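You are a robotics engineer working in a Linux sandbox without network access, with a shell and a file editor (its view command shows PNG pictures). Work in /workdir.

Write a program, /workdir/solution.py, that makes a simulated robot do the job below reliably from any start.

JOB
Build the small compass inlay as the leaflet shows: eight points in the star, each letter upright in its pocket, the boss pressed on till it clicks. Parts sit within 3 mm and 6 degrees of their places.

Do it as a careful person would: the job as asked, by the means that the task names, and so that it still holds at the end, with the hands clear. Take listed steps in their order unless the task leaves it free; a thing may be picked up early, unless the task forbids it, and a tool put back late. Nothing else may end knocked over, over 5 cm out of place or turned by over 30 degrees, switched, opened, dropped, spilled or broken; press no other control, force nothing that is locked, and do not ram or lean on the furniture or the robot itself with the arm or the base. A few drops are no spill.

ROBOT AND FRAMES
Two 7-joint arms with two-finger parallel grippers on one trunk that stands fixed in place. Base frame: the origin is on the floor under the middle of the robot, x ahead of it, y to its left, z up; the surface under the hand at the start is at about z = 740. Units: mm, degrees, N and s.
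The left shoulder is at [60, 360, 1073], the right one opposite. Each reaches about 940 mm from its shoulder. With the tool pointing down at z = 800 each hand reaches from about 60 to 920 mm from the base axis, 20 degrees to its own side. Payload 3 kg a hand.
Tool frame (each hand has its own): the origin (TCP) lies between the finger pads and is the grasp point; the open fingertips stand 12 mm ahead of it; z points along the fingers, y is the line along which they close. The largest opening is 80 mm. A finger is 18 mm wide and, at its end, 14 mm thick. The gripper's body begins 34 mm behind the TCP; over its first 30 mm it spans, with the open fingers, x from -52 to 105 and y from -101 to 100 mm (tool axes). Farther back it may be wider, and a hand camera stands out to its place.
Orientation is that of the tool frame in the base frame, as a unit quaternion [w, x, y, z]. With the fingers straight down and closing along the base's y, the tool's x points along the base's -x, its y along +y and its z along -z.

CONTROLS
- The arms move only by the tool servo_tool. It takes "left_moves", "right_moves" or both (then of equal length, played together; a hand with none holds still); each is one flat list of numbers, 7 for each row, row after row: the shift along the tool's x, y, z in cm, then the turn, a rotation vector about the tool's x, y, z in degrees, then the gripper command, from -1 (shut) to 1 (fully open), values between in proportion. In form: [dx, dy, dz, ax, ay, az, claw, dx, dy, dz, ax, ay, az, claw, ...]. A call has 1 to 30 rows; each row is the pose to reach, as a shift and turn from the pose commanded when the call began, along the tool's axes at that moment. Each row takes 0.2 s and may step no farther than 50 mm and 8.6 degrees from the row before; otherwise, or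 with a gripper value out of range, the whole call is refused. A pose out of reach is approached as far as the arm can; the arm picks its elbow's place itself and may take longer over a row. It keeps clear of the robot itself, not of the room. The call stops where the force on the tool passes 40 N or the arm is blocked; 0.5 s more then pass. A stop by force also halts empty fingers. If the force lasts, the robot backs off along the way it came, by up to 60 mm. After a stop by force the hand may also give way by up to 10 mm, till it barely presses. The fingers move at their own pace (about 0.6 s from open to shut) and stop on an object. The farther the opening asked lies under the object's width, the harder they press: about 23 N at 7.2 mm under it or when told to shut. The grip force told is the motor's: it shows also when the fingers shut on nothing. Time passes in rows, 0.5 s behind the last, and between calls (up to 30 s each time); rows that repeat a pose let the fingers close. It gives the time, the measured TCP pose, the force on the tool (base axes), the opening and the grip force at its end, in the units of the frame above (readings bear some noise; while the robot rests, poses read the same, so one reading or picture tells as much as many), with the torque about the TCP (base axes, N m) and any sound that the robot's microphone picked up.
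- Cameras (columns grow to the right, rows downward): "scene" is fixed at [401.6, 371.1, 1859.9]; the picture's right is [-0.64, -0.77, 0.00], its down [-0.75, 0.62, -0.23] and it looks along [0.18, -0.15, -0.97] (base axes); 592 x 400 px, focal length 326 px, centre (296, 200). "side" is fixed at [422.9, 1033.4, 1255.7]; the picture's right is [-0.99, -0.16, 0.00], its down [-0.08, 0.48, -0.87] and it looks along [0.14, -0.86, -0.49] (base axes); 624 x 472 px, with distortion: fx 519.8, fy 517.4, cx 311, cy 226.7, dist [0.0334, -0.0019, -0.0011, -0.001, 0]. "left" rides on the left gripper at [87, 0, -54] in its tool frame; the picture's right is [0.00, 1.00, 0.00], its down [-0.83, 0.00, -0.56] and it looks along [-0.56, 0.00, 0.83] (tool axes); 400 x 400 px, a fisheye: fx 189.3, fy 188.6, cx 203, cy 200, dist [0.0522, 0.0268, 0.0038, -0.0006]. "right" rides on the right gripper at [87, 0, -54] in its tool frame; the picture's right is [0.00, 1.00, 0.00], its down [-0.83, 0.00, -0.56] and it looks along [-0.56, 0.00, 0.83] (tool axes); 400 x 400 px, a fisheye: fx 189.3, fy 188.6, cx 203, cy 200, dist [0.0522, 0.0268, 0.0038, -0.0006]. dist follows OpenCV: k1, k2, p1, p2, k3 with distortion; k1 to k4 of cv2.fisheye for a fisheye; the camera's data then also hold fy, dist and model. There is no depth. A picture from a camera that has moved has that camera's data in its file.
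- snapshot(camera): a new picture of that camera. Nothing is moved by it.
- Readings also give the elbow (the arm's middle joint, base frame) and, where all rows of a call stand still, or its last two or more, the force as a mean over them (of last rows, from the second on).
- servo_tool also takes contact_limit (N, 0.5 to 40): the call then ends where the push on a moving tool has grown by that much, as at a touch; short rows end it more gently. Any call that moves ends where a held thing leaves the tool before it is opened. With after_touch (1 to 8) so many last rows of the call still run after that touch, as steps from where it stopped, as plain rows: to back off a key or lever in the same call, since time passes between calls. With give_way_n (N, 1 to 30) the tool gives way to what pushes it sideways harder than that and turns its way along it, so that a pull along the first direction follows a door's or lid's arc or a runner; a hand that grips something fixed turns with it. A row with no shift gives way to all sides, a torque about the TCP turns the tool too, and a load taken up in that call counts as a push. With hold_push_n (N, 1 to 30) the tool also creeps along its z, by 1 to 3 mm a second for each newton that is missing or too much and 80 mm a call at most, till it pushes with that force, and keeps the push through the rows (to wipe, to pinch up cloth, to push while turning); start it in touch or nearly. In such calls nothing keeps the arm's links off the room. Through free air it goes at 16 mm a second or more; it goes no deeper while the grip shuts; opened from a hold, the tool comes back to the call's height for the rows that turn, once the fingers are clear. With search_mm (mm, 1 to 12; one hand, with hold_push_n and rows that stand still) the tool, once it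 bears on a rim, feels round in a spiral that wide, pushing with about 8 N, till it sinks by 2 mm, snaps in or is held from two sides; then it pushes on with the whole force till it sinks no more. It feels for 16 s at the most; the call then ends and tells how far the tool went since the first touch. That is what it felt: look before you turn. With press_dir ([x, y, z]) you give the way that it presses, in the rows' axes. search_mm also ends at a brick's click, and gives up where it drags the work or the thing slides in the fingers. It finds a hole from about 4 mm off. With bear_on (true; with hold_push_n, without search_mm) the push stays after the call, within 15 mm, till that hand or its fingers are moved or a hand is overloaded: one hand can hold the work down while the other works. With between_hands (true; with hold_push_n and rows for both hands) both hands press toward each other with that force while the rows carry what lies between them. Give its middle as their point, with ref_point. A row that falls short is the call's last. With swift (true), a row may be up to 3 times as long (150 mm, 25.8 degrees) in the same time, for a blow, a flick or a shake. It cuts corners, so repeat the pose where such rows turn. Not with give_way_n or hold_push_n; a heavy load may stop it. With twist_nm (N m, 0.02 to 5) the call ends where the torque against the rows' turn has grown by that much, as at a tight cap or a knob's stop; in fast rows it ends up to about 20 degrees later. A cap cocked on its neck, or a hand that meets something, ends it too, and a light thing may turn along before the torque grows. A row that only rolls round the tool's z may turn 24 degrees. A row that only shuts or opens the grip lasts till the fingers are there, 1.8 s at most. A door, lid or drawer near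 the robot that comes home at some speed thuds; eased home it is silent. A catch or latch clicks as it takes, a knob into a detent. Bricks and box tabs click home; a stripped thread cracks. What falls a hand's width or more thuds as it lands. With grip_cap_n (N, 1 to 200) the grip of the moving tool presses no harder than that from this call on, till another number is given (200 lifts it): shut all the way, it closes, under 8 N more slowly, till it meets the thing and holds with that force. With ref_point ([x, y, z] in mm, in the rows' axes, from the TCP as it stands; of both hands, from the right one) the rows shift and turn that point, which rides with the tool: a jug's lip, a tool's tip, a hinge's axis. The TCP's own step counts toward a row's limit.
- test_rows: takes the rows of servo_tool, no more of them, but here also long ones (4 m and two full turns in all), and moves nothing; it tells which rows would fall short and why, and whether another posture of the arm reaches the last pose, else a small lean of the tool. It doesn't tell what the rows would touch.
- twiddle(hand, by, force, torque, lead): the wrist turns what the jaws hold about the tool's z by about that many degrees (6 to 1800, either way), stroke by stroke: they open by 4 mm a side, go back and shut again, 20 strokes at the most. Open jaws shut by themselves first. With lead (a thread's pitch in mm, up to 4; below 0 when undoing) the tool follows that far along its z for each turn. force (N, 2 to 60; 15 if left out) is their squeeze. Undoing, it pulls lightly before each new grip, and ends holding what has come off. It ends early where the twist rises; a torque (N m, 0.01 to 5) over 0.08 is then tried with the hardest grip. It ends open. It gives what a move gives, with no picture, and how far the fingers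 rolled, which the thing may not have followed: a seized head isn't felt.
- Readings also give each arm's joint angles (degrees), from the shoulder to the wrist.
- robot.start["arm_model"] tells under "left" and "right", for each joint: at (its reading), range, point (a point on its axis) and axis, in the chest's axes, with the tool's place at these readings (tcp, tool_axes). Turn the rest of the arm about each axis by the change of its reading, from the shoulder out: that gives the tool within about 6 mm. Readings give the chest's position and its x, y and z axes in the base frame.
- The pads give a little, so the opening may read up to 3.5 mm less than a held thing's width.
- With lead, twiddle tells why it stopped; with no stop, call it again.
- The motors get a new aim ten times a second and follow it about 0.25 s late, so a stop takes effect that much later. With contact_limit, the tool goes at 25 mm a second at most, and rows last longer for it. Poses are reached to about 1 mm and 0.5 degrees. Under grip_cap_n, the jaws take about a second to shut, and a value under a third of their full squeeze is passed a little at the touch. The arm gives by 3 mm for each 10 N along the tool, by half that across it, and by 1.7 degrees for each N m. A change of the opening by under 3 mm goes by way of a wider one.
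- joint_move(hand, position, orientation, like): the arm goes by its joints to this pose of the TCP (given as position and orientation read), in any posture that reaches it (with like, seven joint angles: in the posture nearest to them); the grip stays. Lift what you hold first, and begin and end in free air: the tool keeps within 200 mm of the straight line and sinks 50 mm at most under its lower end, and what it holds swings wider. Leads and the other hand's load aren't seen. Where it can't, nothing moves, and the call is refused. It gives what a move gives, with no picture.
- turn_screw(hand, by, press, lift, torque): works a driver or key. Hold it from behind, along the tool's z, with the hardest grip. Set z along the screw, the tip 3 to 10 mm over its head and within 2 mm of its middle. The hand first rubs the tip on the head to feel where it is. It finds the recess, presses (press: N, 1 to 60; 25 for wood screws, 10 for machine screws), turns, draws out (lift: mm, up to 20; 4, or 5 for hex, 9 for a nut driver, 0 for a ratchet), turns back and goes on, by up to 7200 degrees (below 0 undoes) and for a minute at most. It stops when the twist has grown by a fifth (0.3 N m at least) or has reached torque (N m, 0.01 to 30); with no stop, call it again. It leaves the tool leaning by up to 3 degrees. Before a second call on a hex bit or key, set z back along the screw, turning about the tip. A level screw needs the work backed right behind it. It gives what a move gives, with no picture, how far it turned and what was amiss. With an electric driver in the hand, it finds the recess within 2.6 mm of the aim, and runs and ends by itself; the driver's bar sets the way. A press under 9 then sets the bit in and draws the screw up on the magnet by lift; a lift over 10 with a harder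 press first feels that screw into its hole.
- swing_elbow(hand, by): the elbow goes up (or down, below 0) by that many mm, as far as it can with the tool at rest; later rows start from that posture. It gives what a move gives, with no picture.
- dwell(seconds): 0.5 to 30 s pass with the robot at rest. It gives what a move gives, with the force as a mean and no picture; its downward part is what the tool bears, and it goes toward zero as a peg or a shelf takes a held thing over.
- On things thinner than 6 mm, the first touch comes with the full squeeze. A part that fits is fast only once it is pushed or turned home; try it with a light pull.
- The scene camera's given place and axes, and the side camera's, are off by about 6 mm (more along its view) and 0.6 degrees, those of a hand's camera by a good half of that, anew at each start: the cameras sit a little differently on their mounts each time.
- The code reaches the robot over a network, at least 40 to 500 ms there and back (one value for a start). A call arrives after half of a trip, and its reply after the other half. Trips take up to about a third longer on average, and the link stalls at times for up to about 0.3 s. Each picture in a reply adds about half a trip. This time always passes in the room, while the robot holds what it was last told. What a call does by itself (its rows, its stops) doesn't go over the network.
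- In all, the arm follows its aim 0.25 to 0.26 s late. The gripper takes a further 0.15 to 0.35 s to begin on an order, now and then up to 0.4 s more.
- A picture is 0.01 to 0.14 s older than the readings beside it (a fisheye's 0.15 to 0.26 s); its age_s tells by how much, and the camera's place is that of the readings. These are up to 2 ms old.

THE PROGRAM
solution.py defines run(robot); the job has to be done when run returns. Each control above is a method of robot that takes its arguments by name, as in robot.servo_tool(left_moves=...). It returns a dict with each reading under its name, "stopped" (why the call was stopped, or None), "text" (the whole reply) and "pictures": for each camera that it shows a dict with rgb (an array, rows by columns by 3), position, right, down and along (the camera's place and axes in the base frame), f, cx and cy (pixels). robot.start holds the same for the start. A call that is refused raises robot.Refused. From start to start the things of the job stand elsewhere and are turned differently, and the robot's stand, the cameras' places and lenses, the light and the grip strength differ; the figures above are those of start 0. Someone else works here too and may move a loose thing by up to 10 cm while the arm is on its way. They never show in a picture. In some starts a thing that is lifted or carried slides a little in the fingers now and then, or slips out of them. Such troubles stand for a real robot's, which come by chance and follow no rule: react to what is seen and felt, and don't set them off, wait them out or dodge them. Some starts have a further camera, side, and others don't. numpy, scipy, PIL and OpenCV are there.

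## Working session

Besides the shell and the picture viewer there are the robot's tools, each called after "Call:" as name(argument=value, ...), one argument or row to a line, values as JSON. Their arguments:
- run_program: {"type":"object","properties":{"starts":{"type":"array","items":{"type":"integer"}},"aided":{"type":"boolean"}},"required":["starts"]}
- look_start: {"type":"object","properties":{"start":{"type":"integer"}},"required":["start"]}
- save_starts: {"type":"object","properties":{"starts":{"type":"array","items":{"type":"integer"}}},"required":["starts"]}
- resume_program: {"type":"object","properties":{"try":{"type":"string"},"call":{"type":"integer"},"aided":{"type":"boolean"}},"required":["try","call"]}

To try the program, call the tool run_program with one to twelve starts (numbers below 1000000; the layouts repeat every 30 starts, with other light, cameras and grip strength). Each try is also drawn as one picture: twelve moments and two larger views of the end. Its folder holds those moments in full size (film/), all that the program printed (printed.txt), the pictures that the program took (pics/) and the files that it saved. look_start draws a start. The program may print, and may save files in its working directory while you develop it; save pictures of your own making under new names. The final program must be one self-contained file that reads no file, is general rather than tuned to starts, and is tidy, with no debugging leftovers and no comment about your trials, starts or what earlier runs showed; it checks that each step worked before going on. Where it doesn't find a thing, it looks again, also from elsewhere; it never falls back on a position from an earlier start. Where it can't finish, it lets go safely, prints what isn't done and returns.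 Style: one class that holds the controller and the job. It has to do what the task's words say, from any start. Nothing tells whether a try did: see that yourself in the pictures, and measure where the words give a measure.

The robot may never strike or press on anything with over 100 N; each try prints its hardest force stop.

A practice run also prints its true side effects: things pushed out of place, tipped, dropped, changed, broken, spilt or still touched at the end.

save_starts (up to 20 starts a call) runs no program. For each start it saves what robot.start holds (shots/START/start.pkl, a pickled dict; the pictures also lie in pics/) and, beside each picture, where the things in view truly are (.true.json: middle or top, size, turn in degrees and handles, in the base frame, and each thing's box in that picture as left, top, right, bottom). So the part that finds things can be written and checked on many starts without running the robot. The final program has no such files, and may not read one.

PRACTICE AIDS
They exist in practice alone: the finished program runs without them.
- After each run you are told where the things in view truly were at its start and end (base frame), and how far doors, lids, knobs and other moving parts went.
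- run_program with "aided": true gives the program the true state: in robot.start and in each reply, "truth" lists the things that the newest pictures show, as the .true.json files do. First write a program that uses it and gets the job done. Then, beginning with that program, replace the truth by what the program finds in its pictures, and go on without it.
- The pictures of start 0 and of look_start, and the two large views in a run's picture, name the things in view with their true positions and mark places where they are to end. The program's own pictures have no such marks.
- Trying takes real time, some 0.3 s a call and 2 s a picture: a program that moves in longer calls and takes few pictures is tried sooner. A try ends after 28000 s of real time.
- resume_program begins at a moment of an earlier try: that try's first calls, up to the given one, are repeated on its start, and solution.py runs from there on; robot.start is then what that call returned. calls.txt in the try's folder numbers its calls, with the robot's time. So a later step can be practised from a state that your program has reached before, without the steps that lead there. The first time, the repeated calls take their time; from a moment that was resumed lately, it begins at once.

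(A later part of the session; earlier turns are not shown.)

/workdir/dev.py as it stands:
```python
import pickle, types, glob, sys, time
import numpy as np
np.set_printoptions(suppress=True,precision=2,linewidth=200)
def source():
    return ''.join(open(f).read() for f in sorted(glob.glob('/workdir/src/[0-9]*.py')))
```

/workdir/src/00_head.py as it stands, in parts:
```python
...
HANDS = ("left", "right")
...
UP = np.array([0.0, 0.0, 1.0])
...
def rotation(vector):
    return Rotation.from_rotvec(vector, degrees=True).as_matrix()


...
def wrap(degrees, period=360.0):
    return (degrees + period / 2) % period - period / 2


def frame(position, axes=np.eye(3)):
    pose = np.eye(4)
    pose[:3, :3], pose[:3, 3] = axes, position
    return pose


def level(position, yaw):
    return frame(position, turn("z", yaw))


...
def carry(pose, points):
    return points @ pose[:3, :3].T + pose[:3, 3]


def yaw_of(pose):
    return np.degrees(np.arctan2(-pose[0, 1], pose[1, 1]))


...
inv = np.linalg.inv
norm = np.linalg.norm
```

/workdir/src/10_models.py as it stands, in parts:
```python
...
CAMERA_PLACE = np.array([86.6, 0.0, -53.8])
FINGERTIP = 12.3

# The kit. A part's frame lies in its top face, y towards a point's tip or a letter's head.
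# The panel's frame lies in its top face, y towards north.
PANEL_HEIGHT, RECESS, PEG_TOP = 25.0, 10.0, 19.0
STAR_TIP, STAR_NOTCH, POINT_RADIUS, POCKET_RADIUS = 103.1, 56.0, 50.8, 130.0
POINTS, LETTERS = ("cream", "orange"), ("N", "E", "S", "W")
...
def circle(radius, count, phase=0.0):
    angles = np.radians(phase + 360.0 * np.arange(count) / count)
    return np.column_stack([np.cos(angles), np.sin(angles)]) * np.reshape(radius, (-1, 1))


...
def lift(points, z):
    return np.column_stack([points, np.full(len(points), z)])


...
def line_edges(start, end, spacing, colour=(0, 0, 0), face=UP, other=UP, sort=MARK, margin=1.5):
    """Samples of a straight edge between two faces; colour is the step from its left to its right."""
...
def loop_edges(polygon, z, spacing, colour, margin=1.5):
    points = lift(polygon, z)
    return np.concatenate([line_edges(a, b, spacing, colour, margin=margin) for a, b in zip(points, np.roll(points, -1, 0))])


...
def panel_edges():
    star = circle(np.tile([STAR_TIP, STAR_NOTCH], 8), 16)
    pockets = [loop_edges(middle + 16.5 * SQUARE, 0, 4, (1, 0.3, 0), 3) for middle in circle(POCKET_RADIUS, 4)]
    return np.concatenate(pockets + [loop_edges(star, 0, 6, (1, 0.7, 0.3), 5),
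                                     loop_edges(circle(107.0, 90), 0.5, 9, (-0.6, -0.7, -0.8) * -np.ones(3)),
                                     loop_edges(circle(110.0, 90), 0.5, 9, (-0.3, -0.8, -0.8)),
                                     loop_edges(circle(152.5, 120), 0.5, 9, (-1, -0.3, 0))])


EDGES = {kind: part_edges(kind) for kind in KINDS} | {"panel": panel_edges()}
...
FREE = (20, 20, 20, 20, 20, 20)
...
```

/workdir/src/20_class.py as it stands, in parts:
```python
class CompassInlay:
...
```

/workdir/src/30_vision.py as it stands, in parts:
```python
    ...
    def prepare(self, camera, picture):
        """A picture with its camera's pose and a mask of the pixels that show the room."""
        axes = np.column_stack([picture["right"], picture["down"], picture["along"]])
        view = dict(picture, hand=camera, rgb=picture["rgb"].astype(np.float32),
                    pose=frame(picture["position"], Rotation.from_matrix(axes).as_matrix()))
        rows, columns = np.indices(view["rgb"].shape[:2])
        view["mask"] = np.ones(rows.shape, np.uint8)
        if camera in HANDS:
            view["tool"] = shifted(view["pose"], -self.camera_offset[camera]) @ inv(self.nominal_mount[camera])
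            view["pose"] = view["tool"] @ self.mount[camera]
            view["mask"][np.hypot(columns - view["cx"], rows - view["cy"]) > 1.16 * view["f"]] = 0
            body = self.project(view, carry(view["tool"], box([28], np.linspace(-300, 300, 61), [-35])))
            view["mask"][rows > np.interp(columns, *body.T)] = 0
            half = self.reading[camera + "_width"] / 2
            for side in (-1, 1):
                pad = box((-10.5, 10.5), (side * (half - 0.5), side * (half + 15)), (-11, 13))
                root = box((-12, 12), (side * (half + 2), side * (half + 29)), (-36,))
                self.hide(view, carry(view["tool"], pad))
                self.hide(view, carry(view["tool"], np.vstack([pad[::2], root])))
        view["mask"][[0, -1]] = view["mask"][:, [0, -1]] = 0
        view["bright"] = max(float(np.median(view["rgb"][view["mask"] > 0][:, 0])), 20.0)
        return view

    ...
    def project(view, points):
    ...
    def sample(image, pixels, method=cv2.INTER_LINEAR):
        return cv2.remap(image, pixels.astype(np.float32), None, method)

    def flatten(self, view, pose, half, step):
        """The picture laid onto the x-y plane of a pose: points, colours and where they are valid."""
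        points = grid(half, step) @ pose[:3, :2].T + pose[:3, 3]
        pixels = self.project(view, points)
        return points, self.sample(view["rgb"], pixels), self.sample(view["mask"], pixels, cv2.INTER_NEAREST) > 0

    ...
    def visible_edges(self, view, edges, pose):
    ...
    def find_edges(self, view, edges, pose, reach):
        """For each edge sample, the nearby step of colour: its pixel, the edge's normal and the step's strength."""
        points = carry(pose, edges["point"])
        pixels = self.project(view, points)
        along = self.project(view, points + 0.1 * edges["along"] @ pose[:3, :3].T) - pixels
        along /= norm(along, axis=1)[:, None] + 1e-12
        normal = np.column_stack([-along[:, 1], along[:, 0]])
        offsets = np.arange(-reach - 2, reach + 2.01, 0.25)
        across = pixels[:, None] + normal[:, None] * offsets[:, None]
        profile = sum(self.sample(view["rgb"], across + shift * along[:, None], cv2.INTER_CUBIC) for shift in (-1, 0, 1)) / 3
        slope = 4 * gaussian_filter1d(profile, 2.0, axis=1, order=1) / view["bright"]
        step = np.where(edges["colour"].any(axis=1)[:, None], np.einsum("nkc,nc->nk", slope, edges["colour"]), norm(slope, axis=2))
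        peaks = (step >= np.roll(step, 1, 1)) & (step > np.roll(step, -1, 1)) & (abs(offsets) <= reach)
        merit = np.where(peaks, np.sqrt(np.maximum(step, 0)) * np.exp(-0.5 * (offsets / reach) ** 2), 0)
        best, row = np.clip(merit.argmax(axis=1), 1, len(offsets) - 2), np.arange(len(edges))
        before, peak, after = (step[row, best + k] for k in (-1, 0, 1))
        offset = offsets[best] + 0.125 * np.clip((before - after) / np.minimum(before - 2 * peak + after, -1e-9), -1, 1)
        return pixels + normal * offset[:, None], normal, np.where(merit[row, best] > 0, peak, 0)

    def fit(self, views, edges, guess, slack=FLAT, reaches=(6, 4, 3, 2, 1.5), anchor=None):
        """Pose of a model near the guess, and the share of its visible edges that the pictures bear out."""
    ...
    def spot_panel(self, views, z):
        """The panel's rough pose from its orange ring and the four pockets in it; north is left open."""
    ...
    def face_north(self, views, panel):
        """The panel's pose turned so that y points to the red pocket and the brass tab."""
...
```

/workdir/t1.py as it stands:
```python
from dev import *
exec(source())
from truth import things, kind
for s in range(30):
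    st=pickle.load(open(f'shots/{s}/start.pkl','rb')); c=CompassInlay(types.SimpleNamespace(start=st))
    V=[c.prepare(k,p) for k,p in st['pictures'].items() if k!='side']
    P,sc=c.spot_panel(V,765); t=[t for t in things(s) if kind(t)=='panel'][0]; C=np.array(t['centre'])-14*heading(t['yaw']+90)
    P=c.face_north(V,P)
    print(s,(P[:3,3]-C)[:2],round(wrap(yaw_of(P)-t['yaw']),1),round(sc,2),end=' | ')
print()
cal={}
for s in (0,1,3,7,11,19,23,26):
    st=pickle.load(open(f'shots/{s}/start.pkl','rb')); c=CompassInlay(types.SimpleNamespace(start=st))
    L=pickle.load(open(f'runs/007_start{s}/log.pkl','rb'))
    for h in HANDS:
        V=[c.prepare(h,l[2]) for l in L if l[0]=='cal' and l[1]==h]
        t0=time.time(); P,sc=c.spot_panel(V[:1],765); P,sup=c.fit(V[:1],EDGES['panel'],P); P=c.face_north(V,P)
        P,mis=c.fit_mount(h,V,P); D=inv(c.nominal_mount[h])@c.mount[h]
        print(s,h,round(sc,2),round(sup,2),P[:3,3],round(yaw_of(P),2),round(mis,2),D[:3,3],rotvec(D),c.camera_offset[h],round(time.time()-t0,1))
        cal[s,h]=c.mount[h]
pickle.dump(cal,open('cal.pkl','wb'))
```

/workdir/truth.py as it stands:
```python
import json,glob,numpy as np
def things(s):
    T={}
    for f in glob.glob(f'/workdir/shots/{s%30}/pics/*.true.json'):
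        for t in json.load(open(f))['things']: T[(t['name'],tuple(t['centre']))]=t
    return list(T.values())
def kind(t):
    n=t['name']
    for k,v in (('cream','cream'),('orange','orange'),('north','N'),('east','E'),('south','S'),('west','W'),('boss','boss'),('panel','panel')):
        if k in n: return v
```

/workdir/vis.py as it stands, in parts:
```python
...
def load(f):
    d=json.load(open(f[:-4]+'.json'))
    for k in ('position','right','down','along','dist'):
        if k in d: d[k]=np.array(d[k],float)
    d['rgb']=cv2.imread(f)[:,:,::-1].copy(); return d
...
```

View /workdir/v/a.png

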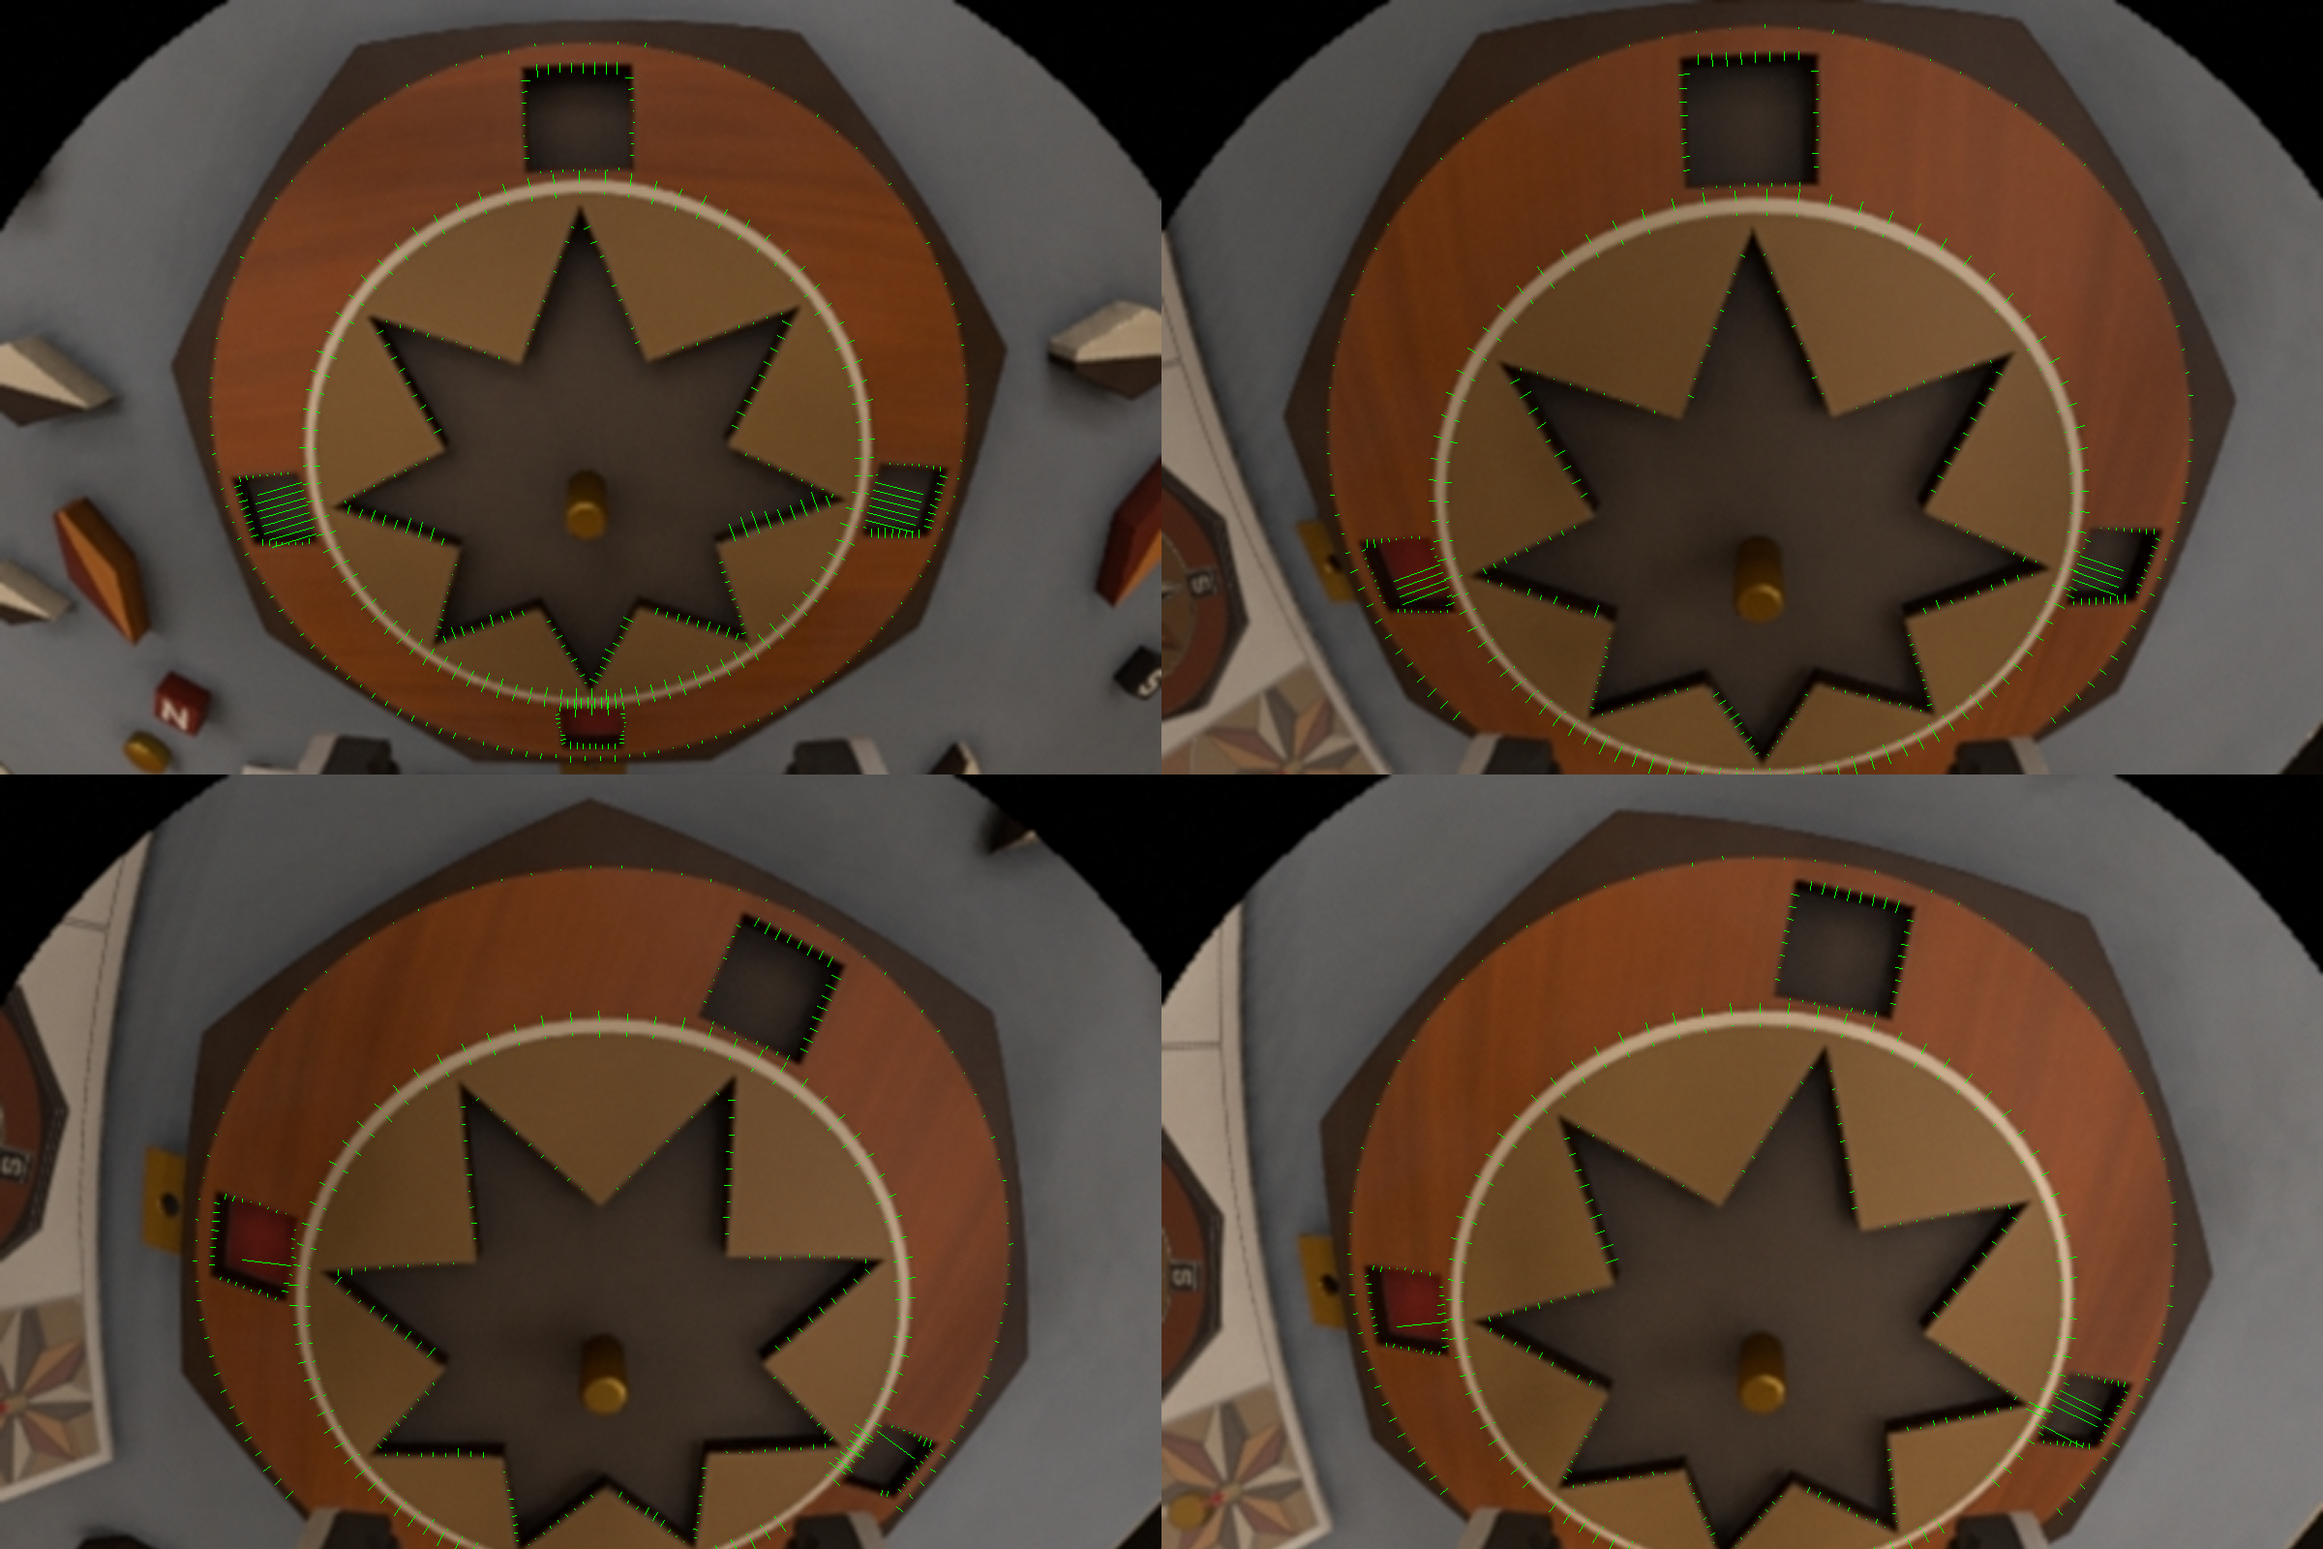

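```bash
cd /workdir; cat > t3.py <<'E'
from dev import *
exec(source())
def model(g):
    star = circle(np.tile([g[0], g[1]], 8), 16)
    pk=[]
    for m in circle(g[2],4):
        e=loop_edges(m + g[3] * SQUARE, 0, 4.1, (1, 0.3, 0), 3)
        pk.append(e)
    def sl(P,n,col,z):
        P=lift(P,z); return np.concatenate([line_edges(a,b,norm(b-a)/n,col,margin=4) for a,b in zip(P,np.roll(P,-1,0))])
    def ci(r,z,col):
        e=np.zeros(72,EDGE); u=lift(circle(1,72,2),0); e['point']=u*r+z*UP; e['along']=np.cross(UP,u); e['colour']=np.divide(col,norm(col)); e['face']=UP; return e
    return np.concatenate([sl(m+g[3]*SQUARE,6,(1,.3,0),0) for m in circle(g[2],4)]+[sl(star,8,(1,.7,.3),0),ci(g[4],g[7],(.6,.7,.8)),ci(g[5],g[7],(-.3,-.8,-.8)),ci(g[6],g[8],(-1,-.3,0))])
g0=np.array([103.1,56,130,16.5,107,110,152.5,.5,.5])
E0=model(g0); J=np.stack([(model(g0+d)['point']-E0['point']) for d in np.eye(9)],-1)
for gamma in (1.0,1.6,2.2):
  R=[]
  for s in (0,1,3,11,19,23):
    st=pickle.load(open(f'shots/{s}/start.pkl','rb')); c=CompassInlay(types.SimpleNamespace(start=st))
    L=pickle.load(open(f'runs/007_start{s}/log.pkl','rb'))
    for h in HANDS:
        V=[c.prepare(h,l[2]) for l in L if l[0]=='cal' and l[1]==h]
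        P,sc=c.spot_panel(V[:1],765); P=c.face_north(V,P); F=[]
        for v in V:
            pose,sup=c.fit([v],EDGES['panel'],P,FREE,(12,9,6,4,3,2,1.5))
            v['rgb']=(v['rgb']/v['bright'])**gamma*v['bright']
            px,n,stg=c.find_edges(v,E0,pose,1.5); ok=(stg>0.05)&(c.sample(v['mask'],px[None],0)[0]>0)
            ok&=norm(carry(pose,E0['point'])-v['pose'][:3,3],axis=1)<220
            F.append((v,pose,ok,px[ok],n[ok]))
        def res(x):
            pts=E0['point']+J@np.r_[x[:2],0,x[3:9]]; out=[]
            for i,(v,pose,ok,px,n) in enumerate(F):
                d=x[12+6*i:18+6*i]; w=dict(v,cx=v['cx']+x[10],cy=v['cy']+x[11],f=v['f']+x[2],fy=v['fy']+x[2])
                out.append(((c.project(w,carry(pose@frame(d[:3],rotation(d[3:])),pts[ok]))-px)*n).sum(1)-x[9]*np.sign(E0['colour'][ok].sum(1)))
            return np.concatenate(out)
        r=least_squares(res,np.zeros(36),loss='cauchy',f_scale=.2,max_nfev=15); x=r.x
        R.append(np.r_[g0+np.r_[x[:2],0,x[3:9]],x[9:12],x[2],np.median(abs(r.fun))*1.48])
  R=np.array(R); print(gamma); print(R[:,-5:].T); print(R.mean(0)); print(R.std(0))
E
python t3.py
```

```text
1.0
[[ 0.16  0.16  0.11  0.13  0.2   0.22  0.29  0.14  0.43  0.38  0.18  0.11]
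 [-1.08 -0.77 -1.01 -1.12 -1.19 -1.27 -0.69 -0.65 -1.1  -1.19 -1.02 -1.05]
 [ 0.1   0.25 -0.08  0.28  0.03  1.22  0.15  0.66  0.2   0.37  0.27 -0.36]
 [-0.05  0.54  0.32  0.34  0.13  1.78  0.08  0.6   0.24  0.64 -0.1   0.1 ]
 [ 0.09  0.09  0.09  0.09  0.09  0.08  0.11  0.09  0.1   0.1   0.09  0.09]]
[103.22  56.06 130.    16.47 107.   110.4  152.63   0.43   0.37   0.21  -1.01   0.26   0.39   0.09]
[0.07 0.06 0.   0.03 0.06 0.04 0.09 0.11 0.19 0.1  0.19 0.38 0.48 0.01]
1.6
[[ 0.    0.01 -0.03 -0.02  0.02  0.05  0.08 -0.02  0.19  0.17  0.02  0.  ]
 [-0.97 -0.62 -1.05 -1.14 -1.06 -1.04 -0.73 -0.68 -0.99 -0.95 -0.74 -1.11]
 [-0.16 -0.13 -0.18  0.   -0.36  0.51  0.06  0.15 -0.81 -0.31  0.07 -0.59]
 [ 0.05  0.28  0.32  0.06  0.02  1.1   0.21  0.18  0.04  0.34  0.   -0.05]
 [ 0.09  0.08  0.09  0.09  0.09  0.09  0.09  0.09  0.11  0.09  0.09  0.09]]
[103.44  56.04 130.    16.48 106.93 110.42 152.7    0.24   0.25   0.04  -0.92  -0.15   0.21   0.09]
[0.08 0.06 0.   0.04 0.06 0.03 0.06 0.06 0.13 0.07 0.17 0.33 0.29 0.01]
2.2
[[-0.12 -0.13 -0.14 -0.13 -0.1  -0.06 -0.08 -0.14  0.02  0.   -0.1  -0.1 ]
 [-0.88 -0.6  -1.09 -1.13 -1.03 -0.96 -0.79 -0.83 -0.96 -0.93 -0.66 -1.13]
 [-0.24 -0.46 -0.14 -0.16 -0.49  0.2  -0.05 -0.02 -1.18 -0.68 -0.04 -0.69]
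 [ 0.14 -0.3   0.27 -0.1  -0.06  1.    0.29 -0.04 -0.06  0.24 -0.04 -0.15]
 [ 0.09  0.08  0.1   0.1   0.09  0.08  0.09  0.09  0.11  0.1   0.1   0.1 ]]
[103.57  56.05 130.    16.49 106.88 110.43 152.73   0.17   0.23  -0.09  -0.92  -0.33   0.1    0.09]
[0.11 0.07 0.   0.05 0.06 0.04 0.08 0.09 0.2  0.05 0.16 0.37 0.32 0.01]
```

```bash
cd /workdir; python - <<'E'
import re
s=open('src/10_models.py').read()
s=s.replace("STAR_TIP, STAR_NOTCH, POINT_RADIUS, POCKET_RADIUS = 103.1, 56.0, 50.8, 130.0","STAR_TIP, STAR_NOTCH, POINT_RADIUS, POCKET_RADIUS = 103.45, 56.05, 50.8, 130.0")
s=s.replace("loop_edges(circle(107.0, 90), 0.5, 9, (-0.6, -0.7, -0.8) * -np.ones(3))","loop_edges(circle(106.95, 120), 0.2, 9, (0.6, 0.7, 0.8))")
s=s.replace("loop_edges(circle(110.0, 90), 0.5, 9,","loop_edges(circle(110.45, 120), 0.2, 9,").replace("circle(152.5, 120), 0.5,","circle(152.75, 120), 0.2,")
open('src/10_models.py','w').write(s)
s=open('src/30_vision.py').read()
old=s[s.index("        profile = sum(self.sample"):s.index("        peaks = (step")]
new='''        profile = sum(self.sample(view["light"], across + shift * along[:, None], cv2.INTER_CUBIC) for shift in (-1, 0, 1)) / 3
        slope = 4 * gaussian_filter1d(profile, 2.0, axis=1, order=1)
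        step = np.where(edges["colour"].any(axis=1)[:, None], np.einsum("nkc,nc->nk", slope, edges["colour"]), norm(slope, axis=2))
'''
s=s.replace(old,new)
s=s.replace('''        view["bright"] = max(float(np.median(view["rgb"][view["mask"] > 0][:, 0])), 20.0)
''','''        view["light"] = (view["rgb"] / max(float(np.median(view["rgb"][view["mask"] > 0][:, 0])), 20.0)) ** GAMMA
''')
open('src/30_vision.py','w').write(s)
s=open('src/10_models.py').read()
s=s.replace("FINGERTIP = 12.3\n","FINGERTIP = 12.3\nGAMMA = 1.75\n")
open('src/10_models.py','w').write(s)
E
cat > t4.py <<'E'
from dev import *
exec(source())
for s in (0,1,3,11,19,23,26):
    st=pickle.load(open(f'shots/{s}/start.pkl','rb')); c=CompassInlay(types.SimpleNamespace(start=st))
    L=pickle.load(open(f'runs/007_start{s}/log.pkl','rb'))
    for h in HANDS:
        V=[c.prepare(h,l[2]) for l in L if l[0]=='cal' and l[1]==h]
        P,sc=c.spot_panel(V[:1],765); P=c.face_north(V,P); F=[]
        for v in V:
            pose,sup=c.fit([v],EDGES['panel'],P,FREE,(12,9,6,4,3,2,1.5))
            sh=c.visible_edges(v,EDGES['panel'],pose)
            px,n,stg=c.find_edges(v,sh,pose,1.5); ok=(stg>0.05)
            ok&=norm(carry(pose,sh['point'])-v['pose'][:3,3],axis=1)<240
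            F.append((v,sh['point'][ok],px[ok],n[ok]))
        for free in (9,12,13):
            def res(y):
                x=np.zeros(13); x[:free]=y
                M=c.nominal_mount[h]@frame(x[:3],rotation(x[3:6])); Q=P@level([x[6],x[7],x[12]],x[8])
                return np.concatenate([((c.project(dict(v,pose=v['tool']@M,cx=v['cx']+x[9],cy=v['cy']+x[10],f=v['f']+x[11],fy=v['fy']+x[11]),carry(Q,p))-px)*n).sum(1) for v,p,px,n in F])
            r=least_squares(res,np.zeros(free),loss='soft_l1',f_scale=.3); x=r.x
            Q=P@level([x[6],x[7],0],x[8])
            print(s,h,'mad %.2f'%(np.median(abs(r.fun))*1.48),x[:6],Q[:2,3],round(yaw_of(Q),2),x[9:], (v['cx'],v['cy'],v['f']) if free==9 else '')
E
python t4.py
```

```text
0 left mad 0.18 [ 0.5  -1.58 -2.5  -0.1  -0.47  0.63] [618.62 163.67] -86.23 [] (203.0, 200.0, 189.3)
0 left mad 0.16 [ 0.16 -1.65 -1.62 -0.13 -1.03  0.72] [618.65 163.7 ] -86.35 [-2.22  0.1  -0.92] 
0 left mad 0.15 [ 0.09 -1.98 -1.32 -0.08 -1.04  0.71] [618.69 163.69] -86.33 [-2.32 -0.16 -0.8  -0.46] 
0 right mad 0.15 [-1.3   0.56  2.34 -0.05 -0.13 -0.03] [618.45 163.35] -85.9 [] (203.0, 200.0, 189.3)
0 right mad 0.13 [-1.74  0.22  2.13  0.11 -0.43 -0.04] [618.47 163.33] -85.89 [-1.42 -0.85  0.24] 
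0 right mad 0.13 [-1.65  0.38  2.06  0.12 -0.38 -0.05] [618.43 163.33] -85.89 [-1.2  -0.84  0.1   0.27] 
1 left mad 0.21 [-0.62 -4.23 -2.64 -0.26 -0.11  0.22] [713.71  31.7 ] -89.76 [] (203.0, 200.0, 189.3)
1 left mad 0.18 [-0.7  -4.15 -3.74 -0.2  -0.15  0.2 ] [713.69  31.67] -89.74 [-0.23 -0.17  1.17] 
1 left mad 0.18 [-0.75 -4.49 -3.42 -0.14 -0.18  0.19] [713.72  31.66] -89.73 [-0.39 -0.47  1.29 -0.49] 
1 right mad 0.27 [-0.68 -0.72 -0.25  0.32 -0.53  0.41] [713.89  31.93] -89.96 [] (203.0, 200.0, 189.3)
1 right mad 0.24 [-1.19 -1.13  0.98  0.56 -1.22  0.47] [713.89  31.92] -90.06 [-2.83 -1.06 -1.21] 
1 right mad 0.21 [-1.34 -0.4   0.3   0.44 -1.25  0.43] [713.81  31.9 ] -90.02 [-3.06 -0.45 -1.45  1.02] 
3 left mad 0.25 [ 1.48 -0.99 -2.52  0.42  0.21 -0.07] [711.43 109.44] -88.19 [] (203.0, 200.0, 189.3)
3 left mad 0.26 [ 1.89 -0.98 -2.41  0.42  0.81 -0.15] [711.41 109.44] -88.08 [ 2.46  0.04 -0.14] 
3 left mad 0.24 [ 2.08 -0.11 -3.19  0.31  0.91 -0.11] [711.31 109.47] -88.1 [ 2.98  0.72 -0.45  1.22] 
3 right mad 0.21 [-2.79 -1.35 -1.67  0.22  0.6  -1.84] [710.85 108.97] -86.89 [] (203.0, 200.0, 189.3)
3 right mad 0.20 [-3.08 -1.55 -2.01  0.32  0.51 -1.9 ] [710.87 108.94] -86.83 [-0.55 -0.55  0.36] 
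3 right mad 0.21 [-3.03 -2.33 -1.09  0.3   0.39 -1.78] [710.96 108.94] -86.96 [-0.81 -0.49  0.65 -1.45] 
11 left mad 0.25 [ 0.24 -3.6   0.03  0.06  0.1  -0.28] [733.75  35.12] -89.71 [] (203.0, 200.0, 189.3)
11 left mad 0.23 [-0.16 -3.88  0.59  0.26 -0.36 -0.22] [733.77  35.13] -89.78 [-1.92 -0.92 -0.5 ] 
11 left mad 0.16 [ 0.17 -2.67 -0.58  0.14 -0.31 -0.15] [733.62  35.17] -89.86 [-1.43 -0.17 -0.93  1.8 ] 
11 right mad 0.18 [0.03 1.62 1.39 0.02 0.35 0.09] [733.42  35.17] -89.99 [] (203.0, 200.0, 189.3)
11 right mad 0.16 [-0.56  1.44  0.25  0.02  0.1   0.  ] [733.45  35.08] -89.89 [-1.37 -0.15  1.07] 
11 right mad 0.15 [-0.08  2.25 -0.15  0.05  0.38 -0.04] [733.25  35.06] -89.85 [-0.12 -0.04  0.33  1.37] 
19 left mad 0.32 [-0.71  0.26  1.28 -0.19  0.03 -0.42] [600.32  28.05] -2.75 [] (203.0, 200.0, 189.3)
19 left mad 0.24 [-1.48 -0.15  1.01  0.28 -0.84 -0.32] [600.33  28.03] -2.87 [-3.68 -1.96  0.48] 
19 left mad 0.22 [-1.27  0.83  0.06  0.16 -0.78 -0.27] [600.22  28.07] -2.93 [-3.27 -1.27  0.16  1.44] 
19 right mad 0.29 [ 2.19  0.2   7.61 -0.37  0.01 -0.02] [600.22  27.72] -2.71 [] (203.0, 200.0, 189.3)
19 right mad 0.20 [ 1.74 -0.1   6.86 -0.03 -0.72  0.1 ] [600.18  27.77] -2.88 [-2.91 -1.43  0.94] 
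19 right mad 0.20 [ 1.65  0.38  6.4  -0.09 -0.72  0.08] [600.13  27.76] -2.85 [-3.03 -1.1   0.77  0.7 ] 
23 left mad 0.17 [ 4.77 -0.61 -4.46 -0.25 -0.34  0.07] [683.2   35.06] -90.16 [] (203.0, 200.0, 189.3)
23 left mad 0.13 [ 4.45 -0.67 -5.02 -0.09 -0.71  0.09] [683.2   35.04] -90.19 [-1.56 -0.62  0.65] 
23 left mad 0.12 [ 4.52 -0.33 -5.35 -0.15 -0.69  0.1 ] [683.17  35.05] -90.2 [-1.43 -0.33  0.55  0.47] 
23 right mad 0.15 [ 1.46 -4.42 -2.18 -0.13 -0.46 -0.13] [682.65  35.09] -89.97 [] (203.0, 200.0, 189.3)
23 right mad 0.14 [ 1.24 -4.72 -2.14  0.13 -0.79 -0.08] [682.63  35.11] -90.03 [-1.34 -1.15  0.04] 
23 right mad 0.13 [ 1.16 -4.3  -2.54  0.08 -0.81 -0.1 ] [682.58  35.1 ] -90.01 [-1.49 -0.85 -0.11  0.63] 
26 left mad 0.22 [ 3.06 -0.18  5.07 -0.01  0.24  0.06] [624.88  94.77] -92.12 [] (203.0, 200.0, 189.3)
26 left mad 0.18 [ 3.   -0.3   5.98 -0.06  0.03  0.12] [624.9   94.81] -92.2 [-0.75  0.11 -0.98] 
26 left mad 0.17 [ 2.91 -0.71  6.38 -0.    0.01  0.1 ] [624.95  94.8 ] -92.17 [-0.91 -0.21 -0.83 -0.6 ] 
26 right mad 0.27 [-3.12 -1.88  3.72 -0.48 -0.   -0.2 ] [624.81  94.49] -91.77 [] (203.0, 200.0, 189.3)
26 right mad 0.20 [-3.56 -1.43  2.43 -0.69 -0.67 -0.12] [624.79  94.51] -91.9 [-2.71  1.1   1.25] 
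26 right mad 0.20 [-3.63 -1.06  2.06 -0.74 -0.69 -0.14] [624.75  94.5 ] -91.88 [-2.85  1.36  1.14  0.53] 
```

```bash
cd /workdir; python t1.py >/dev/null; cat > t5.py <<'E'
from dev import *
exec(source())
from truth import kind
cal=pickle.load(open('cal.pkl','rb'))
rows={k:[] for k in KINDS}
for s in (0,1,3,11,19,23):
    st=pickle.load(open(f'shots/{s}/start.pkl','rb')); c=CompassInlay(types.SimpleNamespace(start=st))
    for h in HANDS: c.mount[h]=cal[s,h]
    L=pickle.load(open(f'runs/007_start{s}/log.pkl','rb'))
    for l in L:
        if l[0][0]!='part': continue
        t=l[0][1]; k=kind(t); c.reading=l[3]; v=c.prepare(l[1],l[2])
        g=level([*t['centre'][:2],740+THICKNESS[k]],t['yaw'])
        if k in POINTS: g=g@level([0,-6,0],0)
        e=EDGES[k]; e=e[e['sort']!=MARK] if k in LETTERS else e
        P,sup=c.fit([v],e,g)
        d=inv(g)@P
        print(s,k,d[:2,3],round(yaw_of(d),1),round(sup,2),end=' | ')
        half=60 if k in POINTS else 24
        _,col,val=c.flatten(v,P,half,half/80)
        if len(rows[k])<8: rows[k].append(np.clip(col[:160,:160,::-1]*1.3,0,255).astype(np.uint8))
    print()
cv2.imwrite('v/a.png',np.vstack([np.hstack(r+[r[0]*0]*(8-len(r))) for r in rows.values()]))
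E
python t5.py
```

```text
0 cream [ 0.09 -0.4 ] -0.4 0.96 | 0 cream [-0.04 -0.39] -0.7 0.83 | 0 orange [-0.4   0.67] -0.9 0.76 | 0 orange [-0.54 -0.26] -0.3 0.91 | 0 E [-0.34 -0.24] -0.3 0.67 | 0 S [0.54 0.27] 1.8 0.69 | 0 cream [-0.02  1.  ] -0.6 0.83 | 0 cream [-0.07 -0.65] -0.0 0.97 | 0 orange [-0.03  0.31] -0.2 0.9 | 0 orange [-0.04  0.49] -0.3 0.86 | 0 N [0.36 0.35] 0.3 0.84 | 0 W [ 1.12 -0.37] 0.6 0.66 | 0 boss [ 0.24 -0.08] 3.3 0.89 | 
1 cream [-0.67 -1.01] -0.1 0.82 | 1 cream [-0.45 -1.08] 0.2 0.7 | 1 orange [ 0.12 -0.51] -0.2 0.95 | 1 orange [ 0.07 -0.42] 0.4 0.86 | 1 E [-0.77  0.62] 0.2 0.75 | 1 S [ 1.04 -0.31] 0.3 0.82 | 1 cream [-0.36  1.11] -0.3 0.85 | 1 cream [-0.27  0.21] -0.1 0.91 | 1 orange [ 0.15 -0.92] -0.4 0.84 | 1 orange [-0.27 -0.  ] -0.3 0.79 | 1 N [-0.78 -0.15] -0.3 0.78 | 1 W [-0.24  0.48] -0.1 0.78 | 1 boss [0.1  0.36] 0.5 0.76 | 
3 cream [-0.62  1.44] 0.5 0.76 | 3 cream [0.18 2.44] 0.0 0.86 | 3 orange [0.24 0.34] 0.3 0.86 | 3 orange [-0.68 -0.59] 0.0 0.72 | 3 E [0.42 0.13] 1.1 0.68 | 3 S [ 0.26 -0.69] 1.1 0.48 | 3 cream [-0.92  0.07] 1.3 0.71 | 3 cream [-1.24 -0.47] 1.6 0.85 | 3 orange [ 0.35 -0.64] 1.7 0.83 | 3 orange [-1.1   0.89] 1.7 0.7 | 3 N [ 2.4  -1.82] 4.5 0.55 | 3 W [-1.14  0.66] 1.6 0.84 | 3 boss [ 6.43 -0.97] 1.6 0.97 | 
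11 cream [0.04 1.14] -0.2 0.95 | 11 cream [-1.18 -0.35] 0.2 0.81 | 11 orange [-0.95 -0.08] -0.2 0.88 | 11 orange [ 0.05 -0.51] 0.9 0.91 | 11 E [ 0.5 -1.6] 1.2 0.78 | 11 S [-1.16  0.13] 0.4 0.75 | 11 cream [-0.24 -0.25] 0.6 0.83 | 11 cream [0.42 0.71] 0.1 0.78 | 11 orange [-0.17 -0.43] 0.2 0.7 | 11 orange [-1.02  0.22] 0.1 0.88 | 11 N [ 0.54 -0.35] 0.1 0.76 | 11 W [-0.53  0.12] -1.2 0.76 | 11 boss [ 0.06 -0.79] -0.4 0.71 | 
19 cream [-0.85  2.19] -0.3 0.75 | 19 cream [-0.99  0.58] 0.4 0.77 | 19 orange [-1.02  0.82] -0.1 0.82 | 19 orange [ 0.39 -0.45] 0.1 0.82 | 19 E [1.52 1.53] 0.4 0.64 | 19 S [1.32 0.68] 0.2 0.83 | 19 cream [ 0.34 -0.16] 0.8 0.75 | 19 cream [ 0.23 -0.04] 0.3 0.95 | 19 orange [ 0.03 -0.2 ] -0.0 0.88 | 19 orange [-0.05  0.53] -0.6 0.89 | 19 N [-1.01 -0.56] 0.6 0.79 | 19 W [ 1.1  -0.06] -0.4 0.68 | 19 boss [-0.24  0.31] -0.1 0.81 | 
23 cream [-0.05  0.23] -0.3 0.92 | 23 cream [-0.32  0.15] -0.3 0.86 | 23 orange [-0.76  0.56] -0.1 0.86 | 23 orange [-0.33  0.45] -0.5 0.87 | 23 E [0.45 0.08] -0.3 0.65 | 23 S [-0.04 -0.09] 0.2 0.74 | 23 cream [-0.1  -0.09] 0.2 0.91 | 23 cream [ 0.26 -0.31] -0.0 0.91 | 23 orange [-0.28  0.39] 0.2 0.77 | 23 orange [-0.28  0.99] -0.3 0.85 | 23 N [0.39 0.56] -0.2 0.81 | 23 W [ 1.42 -0.71] -0.1 0.73 | 23 boss [ 1.27 -0.25] -0.0 0.82 | 
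```

View /workdir/v/a.png

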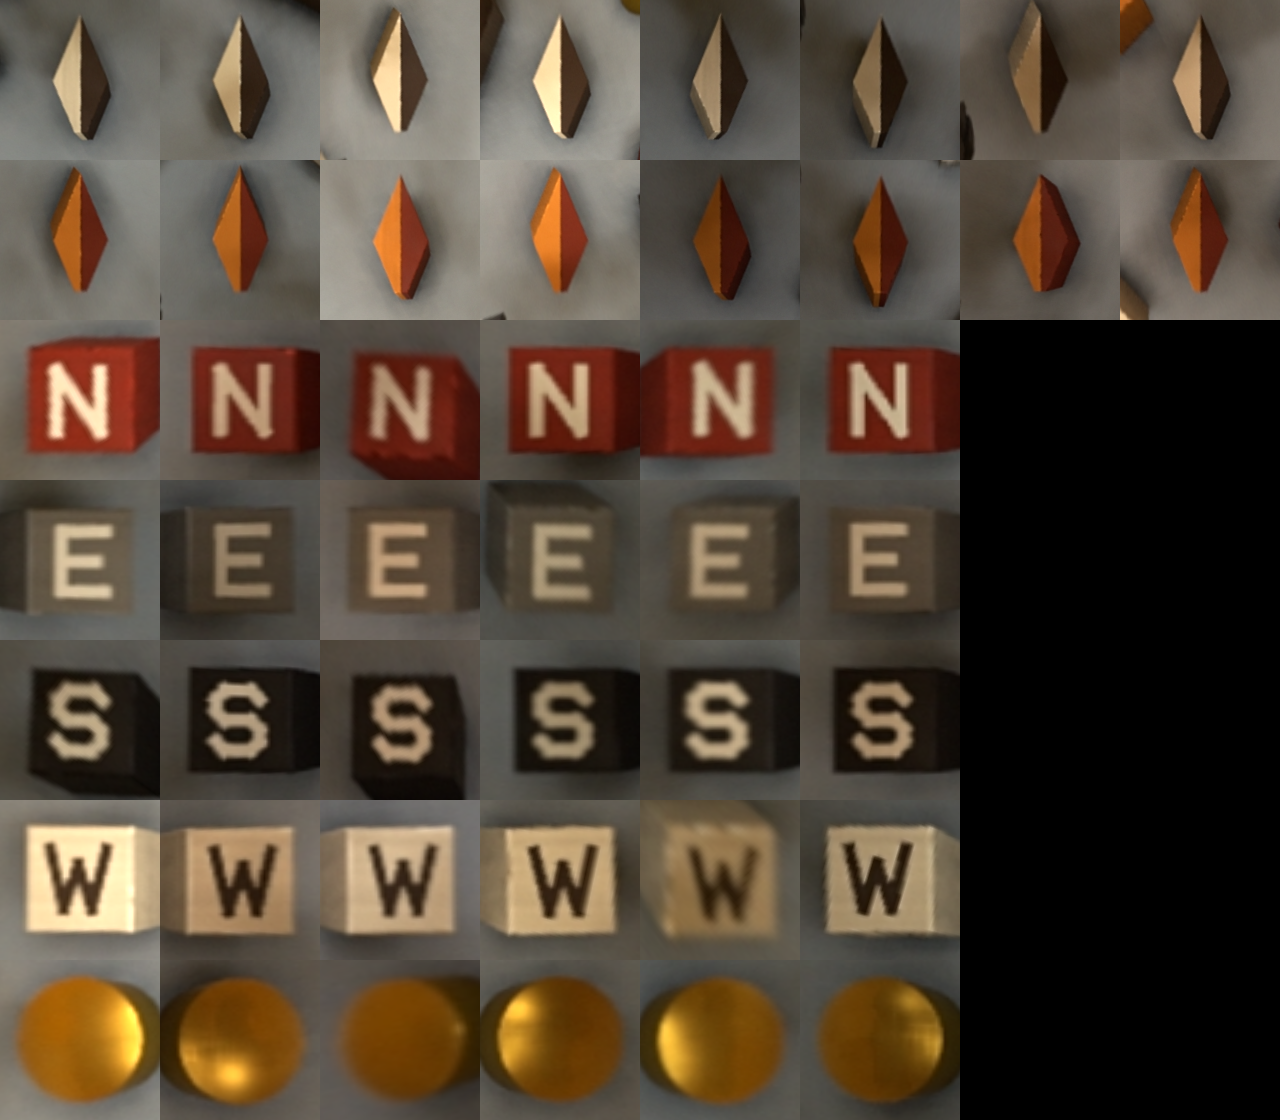

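```bash
cd /workdir; cat > t6.py <<'E'
from dev import *
exec(source())
from truth import kind,things
cal=pickle.load(open('cal.pkl','rb'))
acc={k:[] for k in LETTERS+POINTS}; D={k:[] for k in LETTERS+POINTS}
for s in (0,1,3,7,11,19,23,26):
    st=pickle.load(open(f'shots/{s}/start.pkl','rb')); c=CompassInlay(types.SimpleNamespace(start=st))
    for h in HANDS: c.mount[h]=cal[s,h]
    L=pickle.load(open(f'runs/007_start{s}/log.pkl','rb'))
    for l in L:
        if l[0][0]!='part': continue
        t=l[0][1]; k=kind(t); c.reading=l[3]; v=c.prepare(l[1],l[2])
        if k=='boss' or (s==7 and l[1]=='left'): continue
        g=level([*t['centre'][:2],740+THICKNESS[k]],t['yaw'])
        if k in POINTS: g=g@level([0,-6,0],0)
        e=EDGES[k]
        P,sup=c.fit([v],e[e['sort']!=MARK],g)
        if norm(v['pose'][:3,3]-P[:3,3])>150 or sup<.6: continue
        Q,sup=c.fit([v],e[e['sort']==MARK],P,(20,20 if k in LETTERS else .01,.01,.01,.01,20))
        cam=carry(inv(P),v['pose'][:3,3]); d=(inv(P)@Q)[:2,3]
        D[k].append(np.r_[d,-cam[:2]/cam[2]])
        if k in LETTERS:
            _,col,val=c.flatten(v,Q,18,.15); g=col.mean(2); acc[k].append((g-g.min())/np.ptp(g))
for k in D:
    A=np.array(D[k]); n=len(A)
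    M=np.block([[np.ones((n,1)),np.zeros((n,1)),A[:,2:3]],[np.zeros((n,1)),np.ones((n,1)),A[:,3:4]*(k in LETTERS)]]); x,res=np.linalg.lstsq(M,np.r_[A[:,0],A[:,1]])[:2]
    print(k,n,x,np.sqrt(res/2/n))
ims=[]
for k in LETTERS:
    m=np.mean(acc[k],0); a=cv2.cvtColor((m*255).astype(np.uint8),8)
    for line in STROKES[k]:
        p=np.array(line)*(1,-1)/.15+120
        cv2.polylines(a,[np.round(p).astype(np.int32)],False,(0,0,255),1)
    ims.append(np.vstack([a,cv2.cvtColor(np.clip(128+(m-m[::-1,::-1])*255,0,255).astype(np.uint8),8)]))
cv2.imwrite('v/a.png',np.hstack(ims))
for k in LETTERS:
    print(k,[int(wrap([t for t in things(s) if kind(t)==k][0]['yaw']-[t for t in things(s) if kind(t)=='panel'][0]['yaw'])) for s in range(30)])
E
python t6.py
```

```text
N 7 [0.09 0.28 0.71] [0.28]
E 7 [ 0.53 -0.02  0.62] [0.35]
S 6 [-0.32 -0.01 -0.24] [0.46]
W 7 [ 0.09 -0.04  0.93] [0.33]
cream 22 [-0.12 -0.   -0.62] [0.13]
orange 27 [-0.26  0.   -0.77] [0.12]
N [-106, -164, 56, -34, 16, -25, -75, -38, 175, -65, 53, -142, 34, -91, 13, -118, 70, -36, 62, -11, 60, 173, -9, -64, 102, -176, -13, -149, -123, 134]
E [44, 175, -44, -12, 29, 80, -165, -31, -163, 91, 55, 134, 63, -60, -116, 165, -47, 79, -145, 151, 133, -82, 165, -97, -5, 156, -173, 5, -16, -107]
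S [-51, -79, 85, -19, 173, -78, -91, -63, 75, 142, 96, -121, 78, 12, 87, 10, -31, -129, 131, -150, -31, -71, 160, -15, -62, 141, 8, -113, 0, -112]
W [-64, 175, 43, 169, -94, -43, 105, -21, -176, 93, 2, 113, 72, 79, -1, 149, -99, 136, -162, 52, -172, 50, -155, -61, 144, 139, -168, -53, -123, -175]
```

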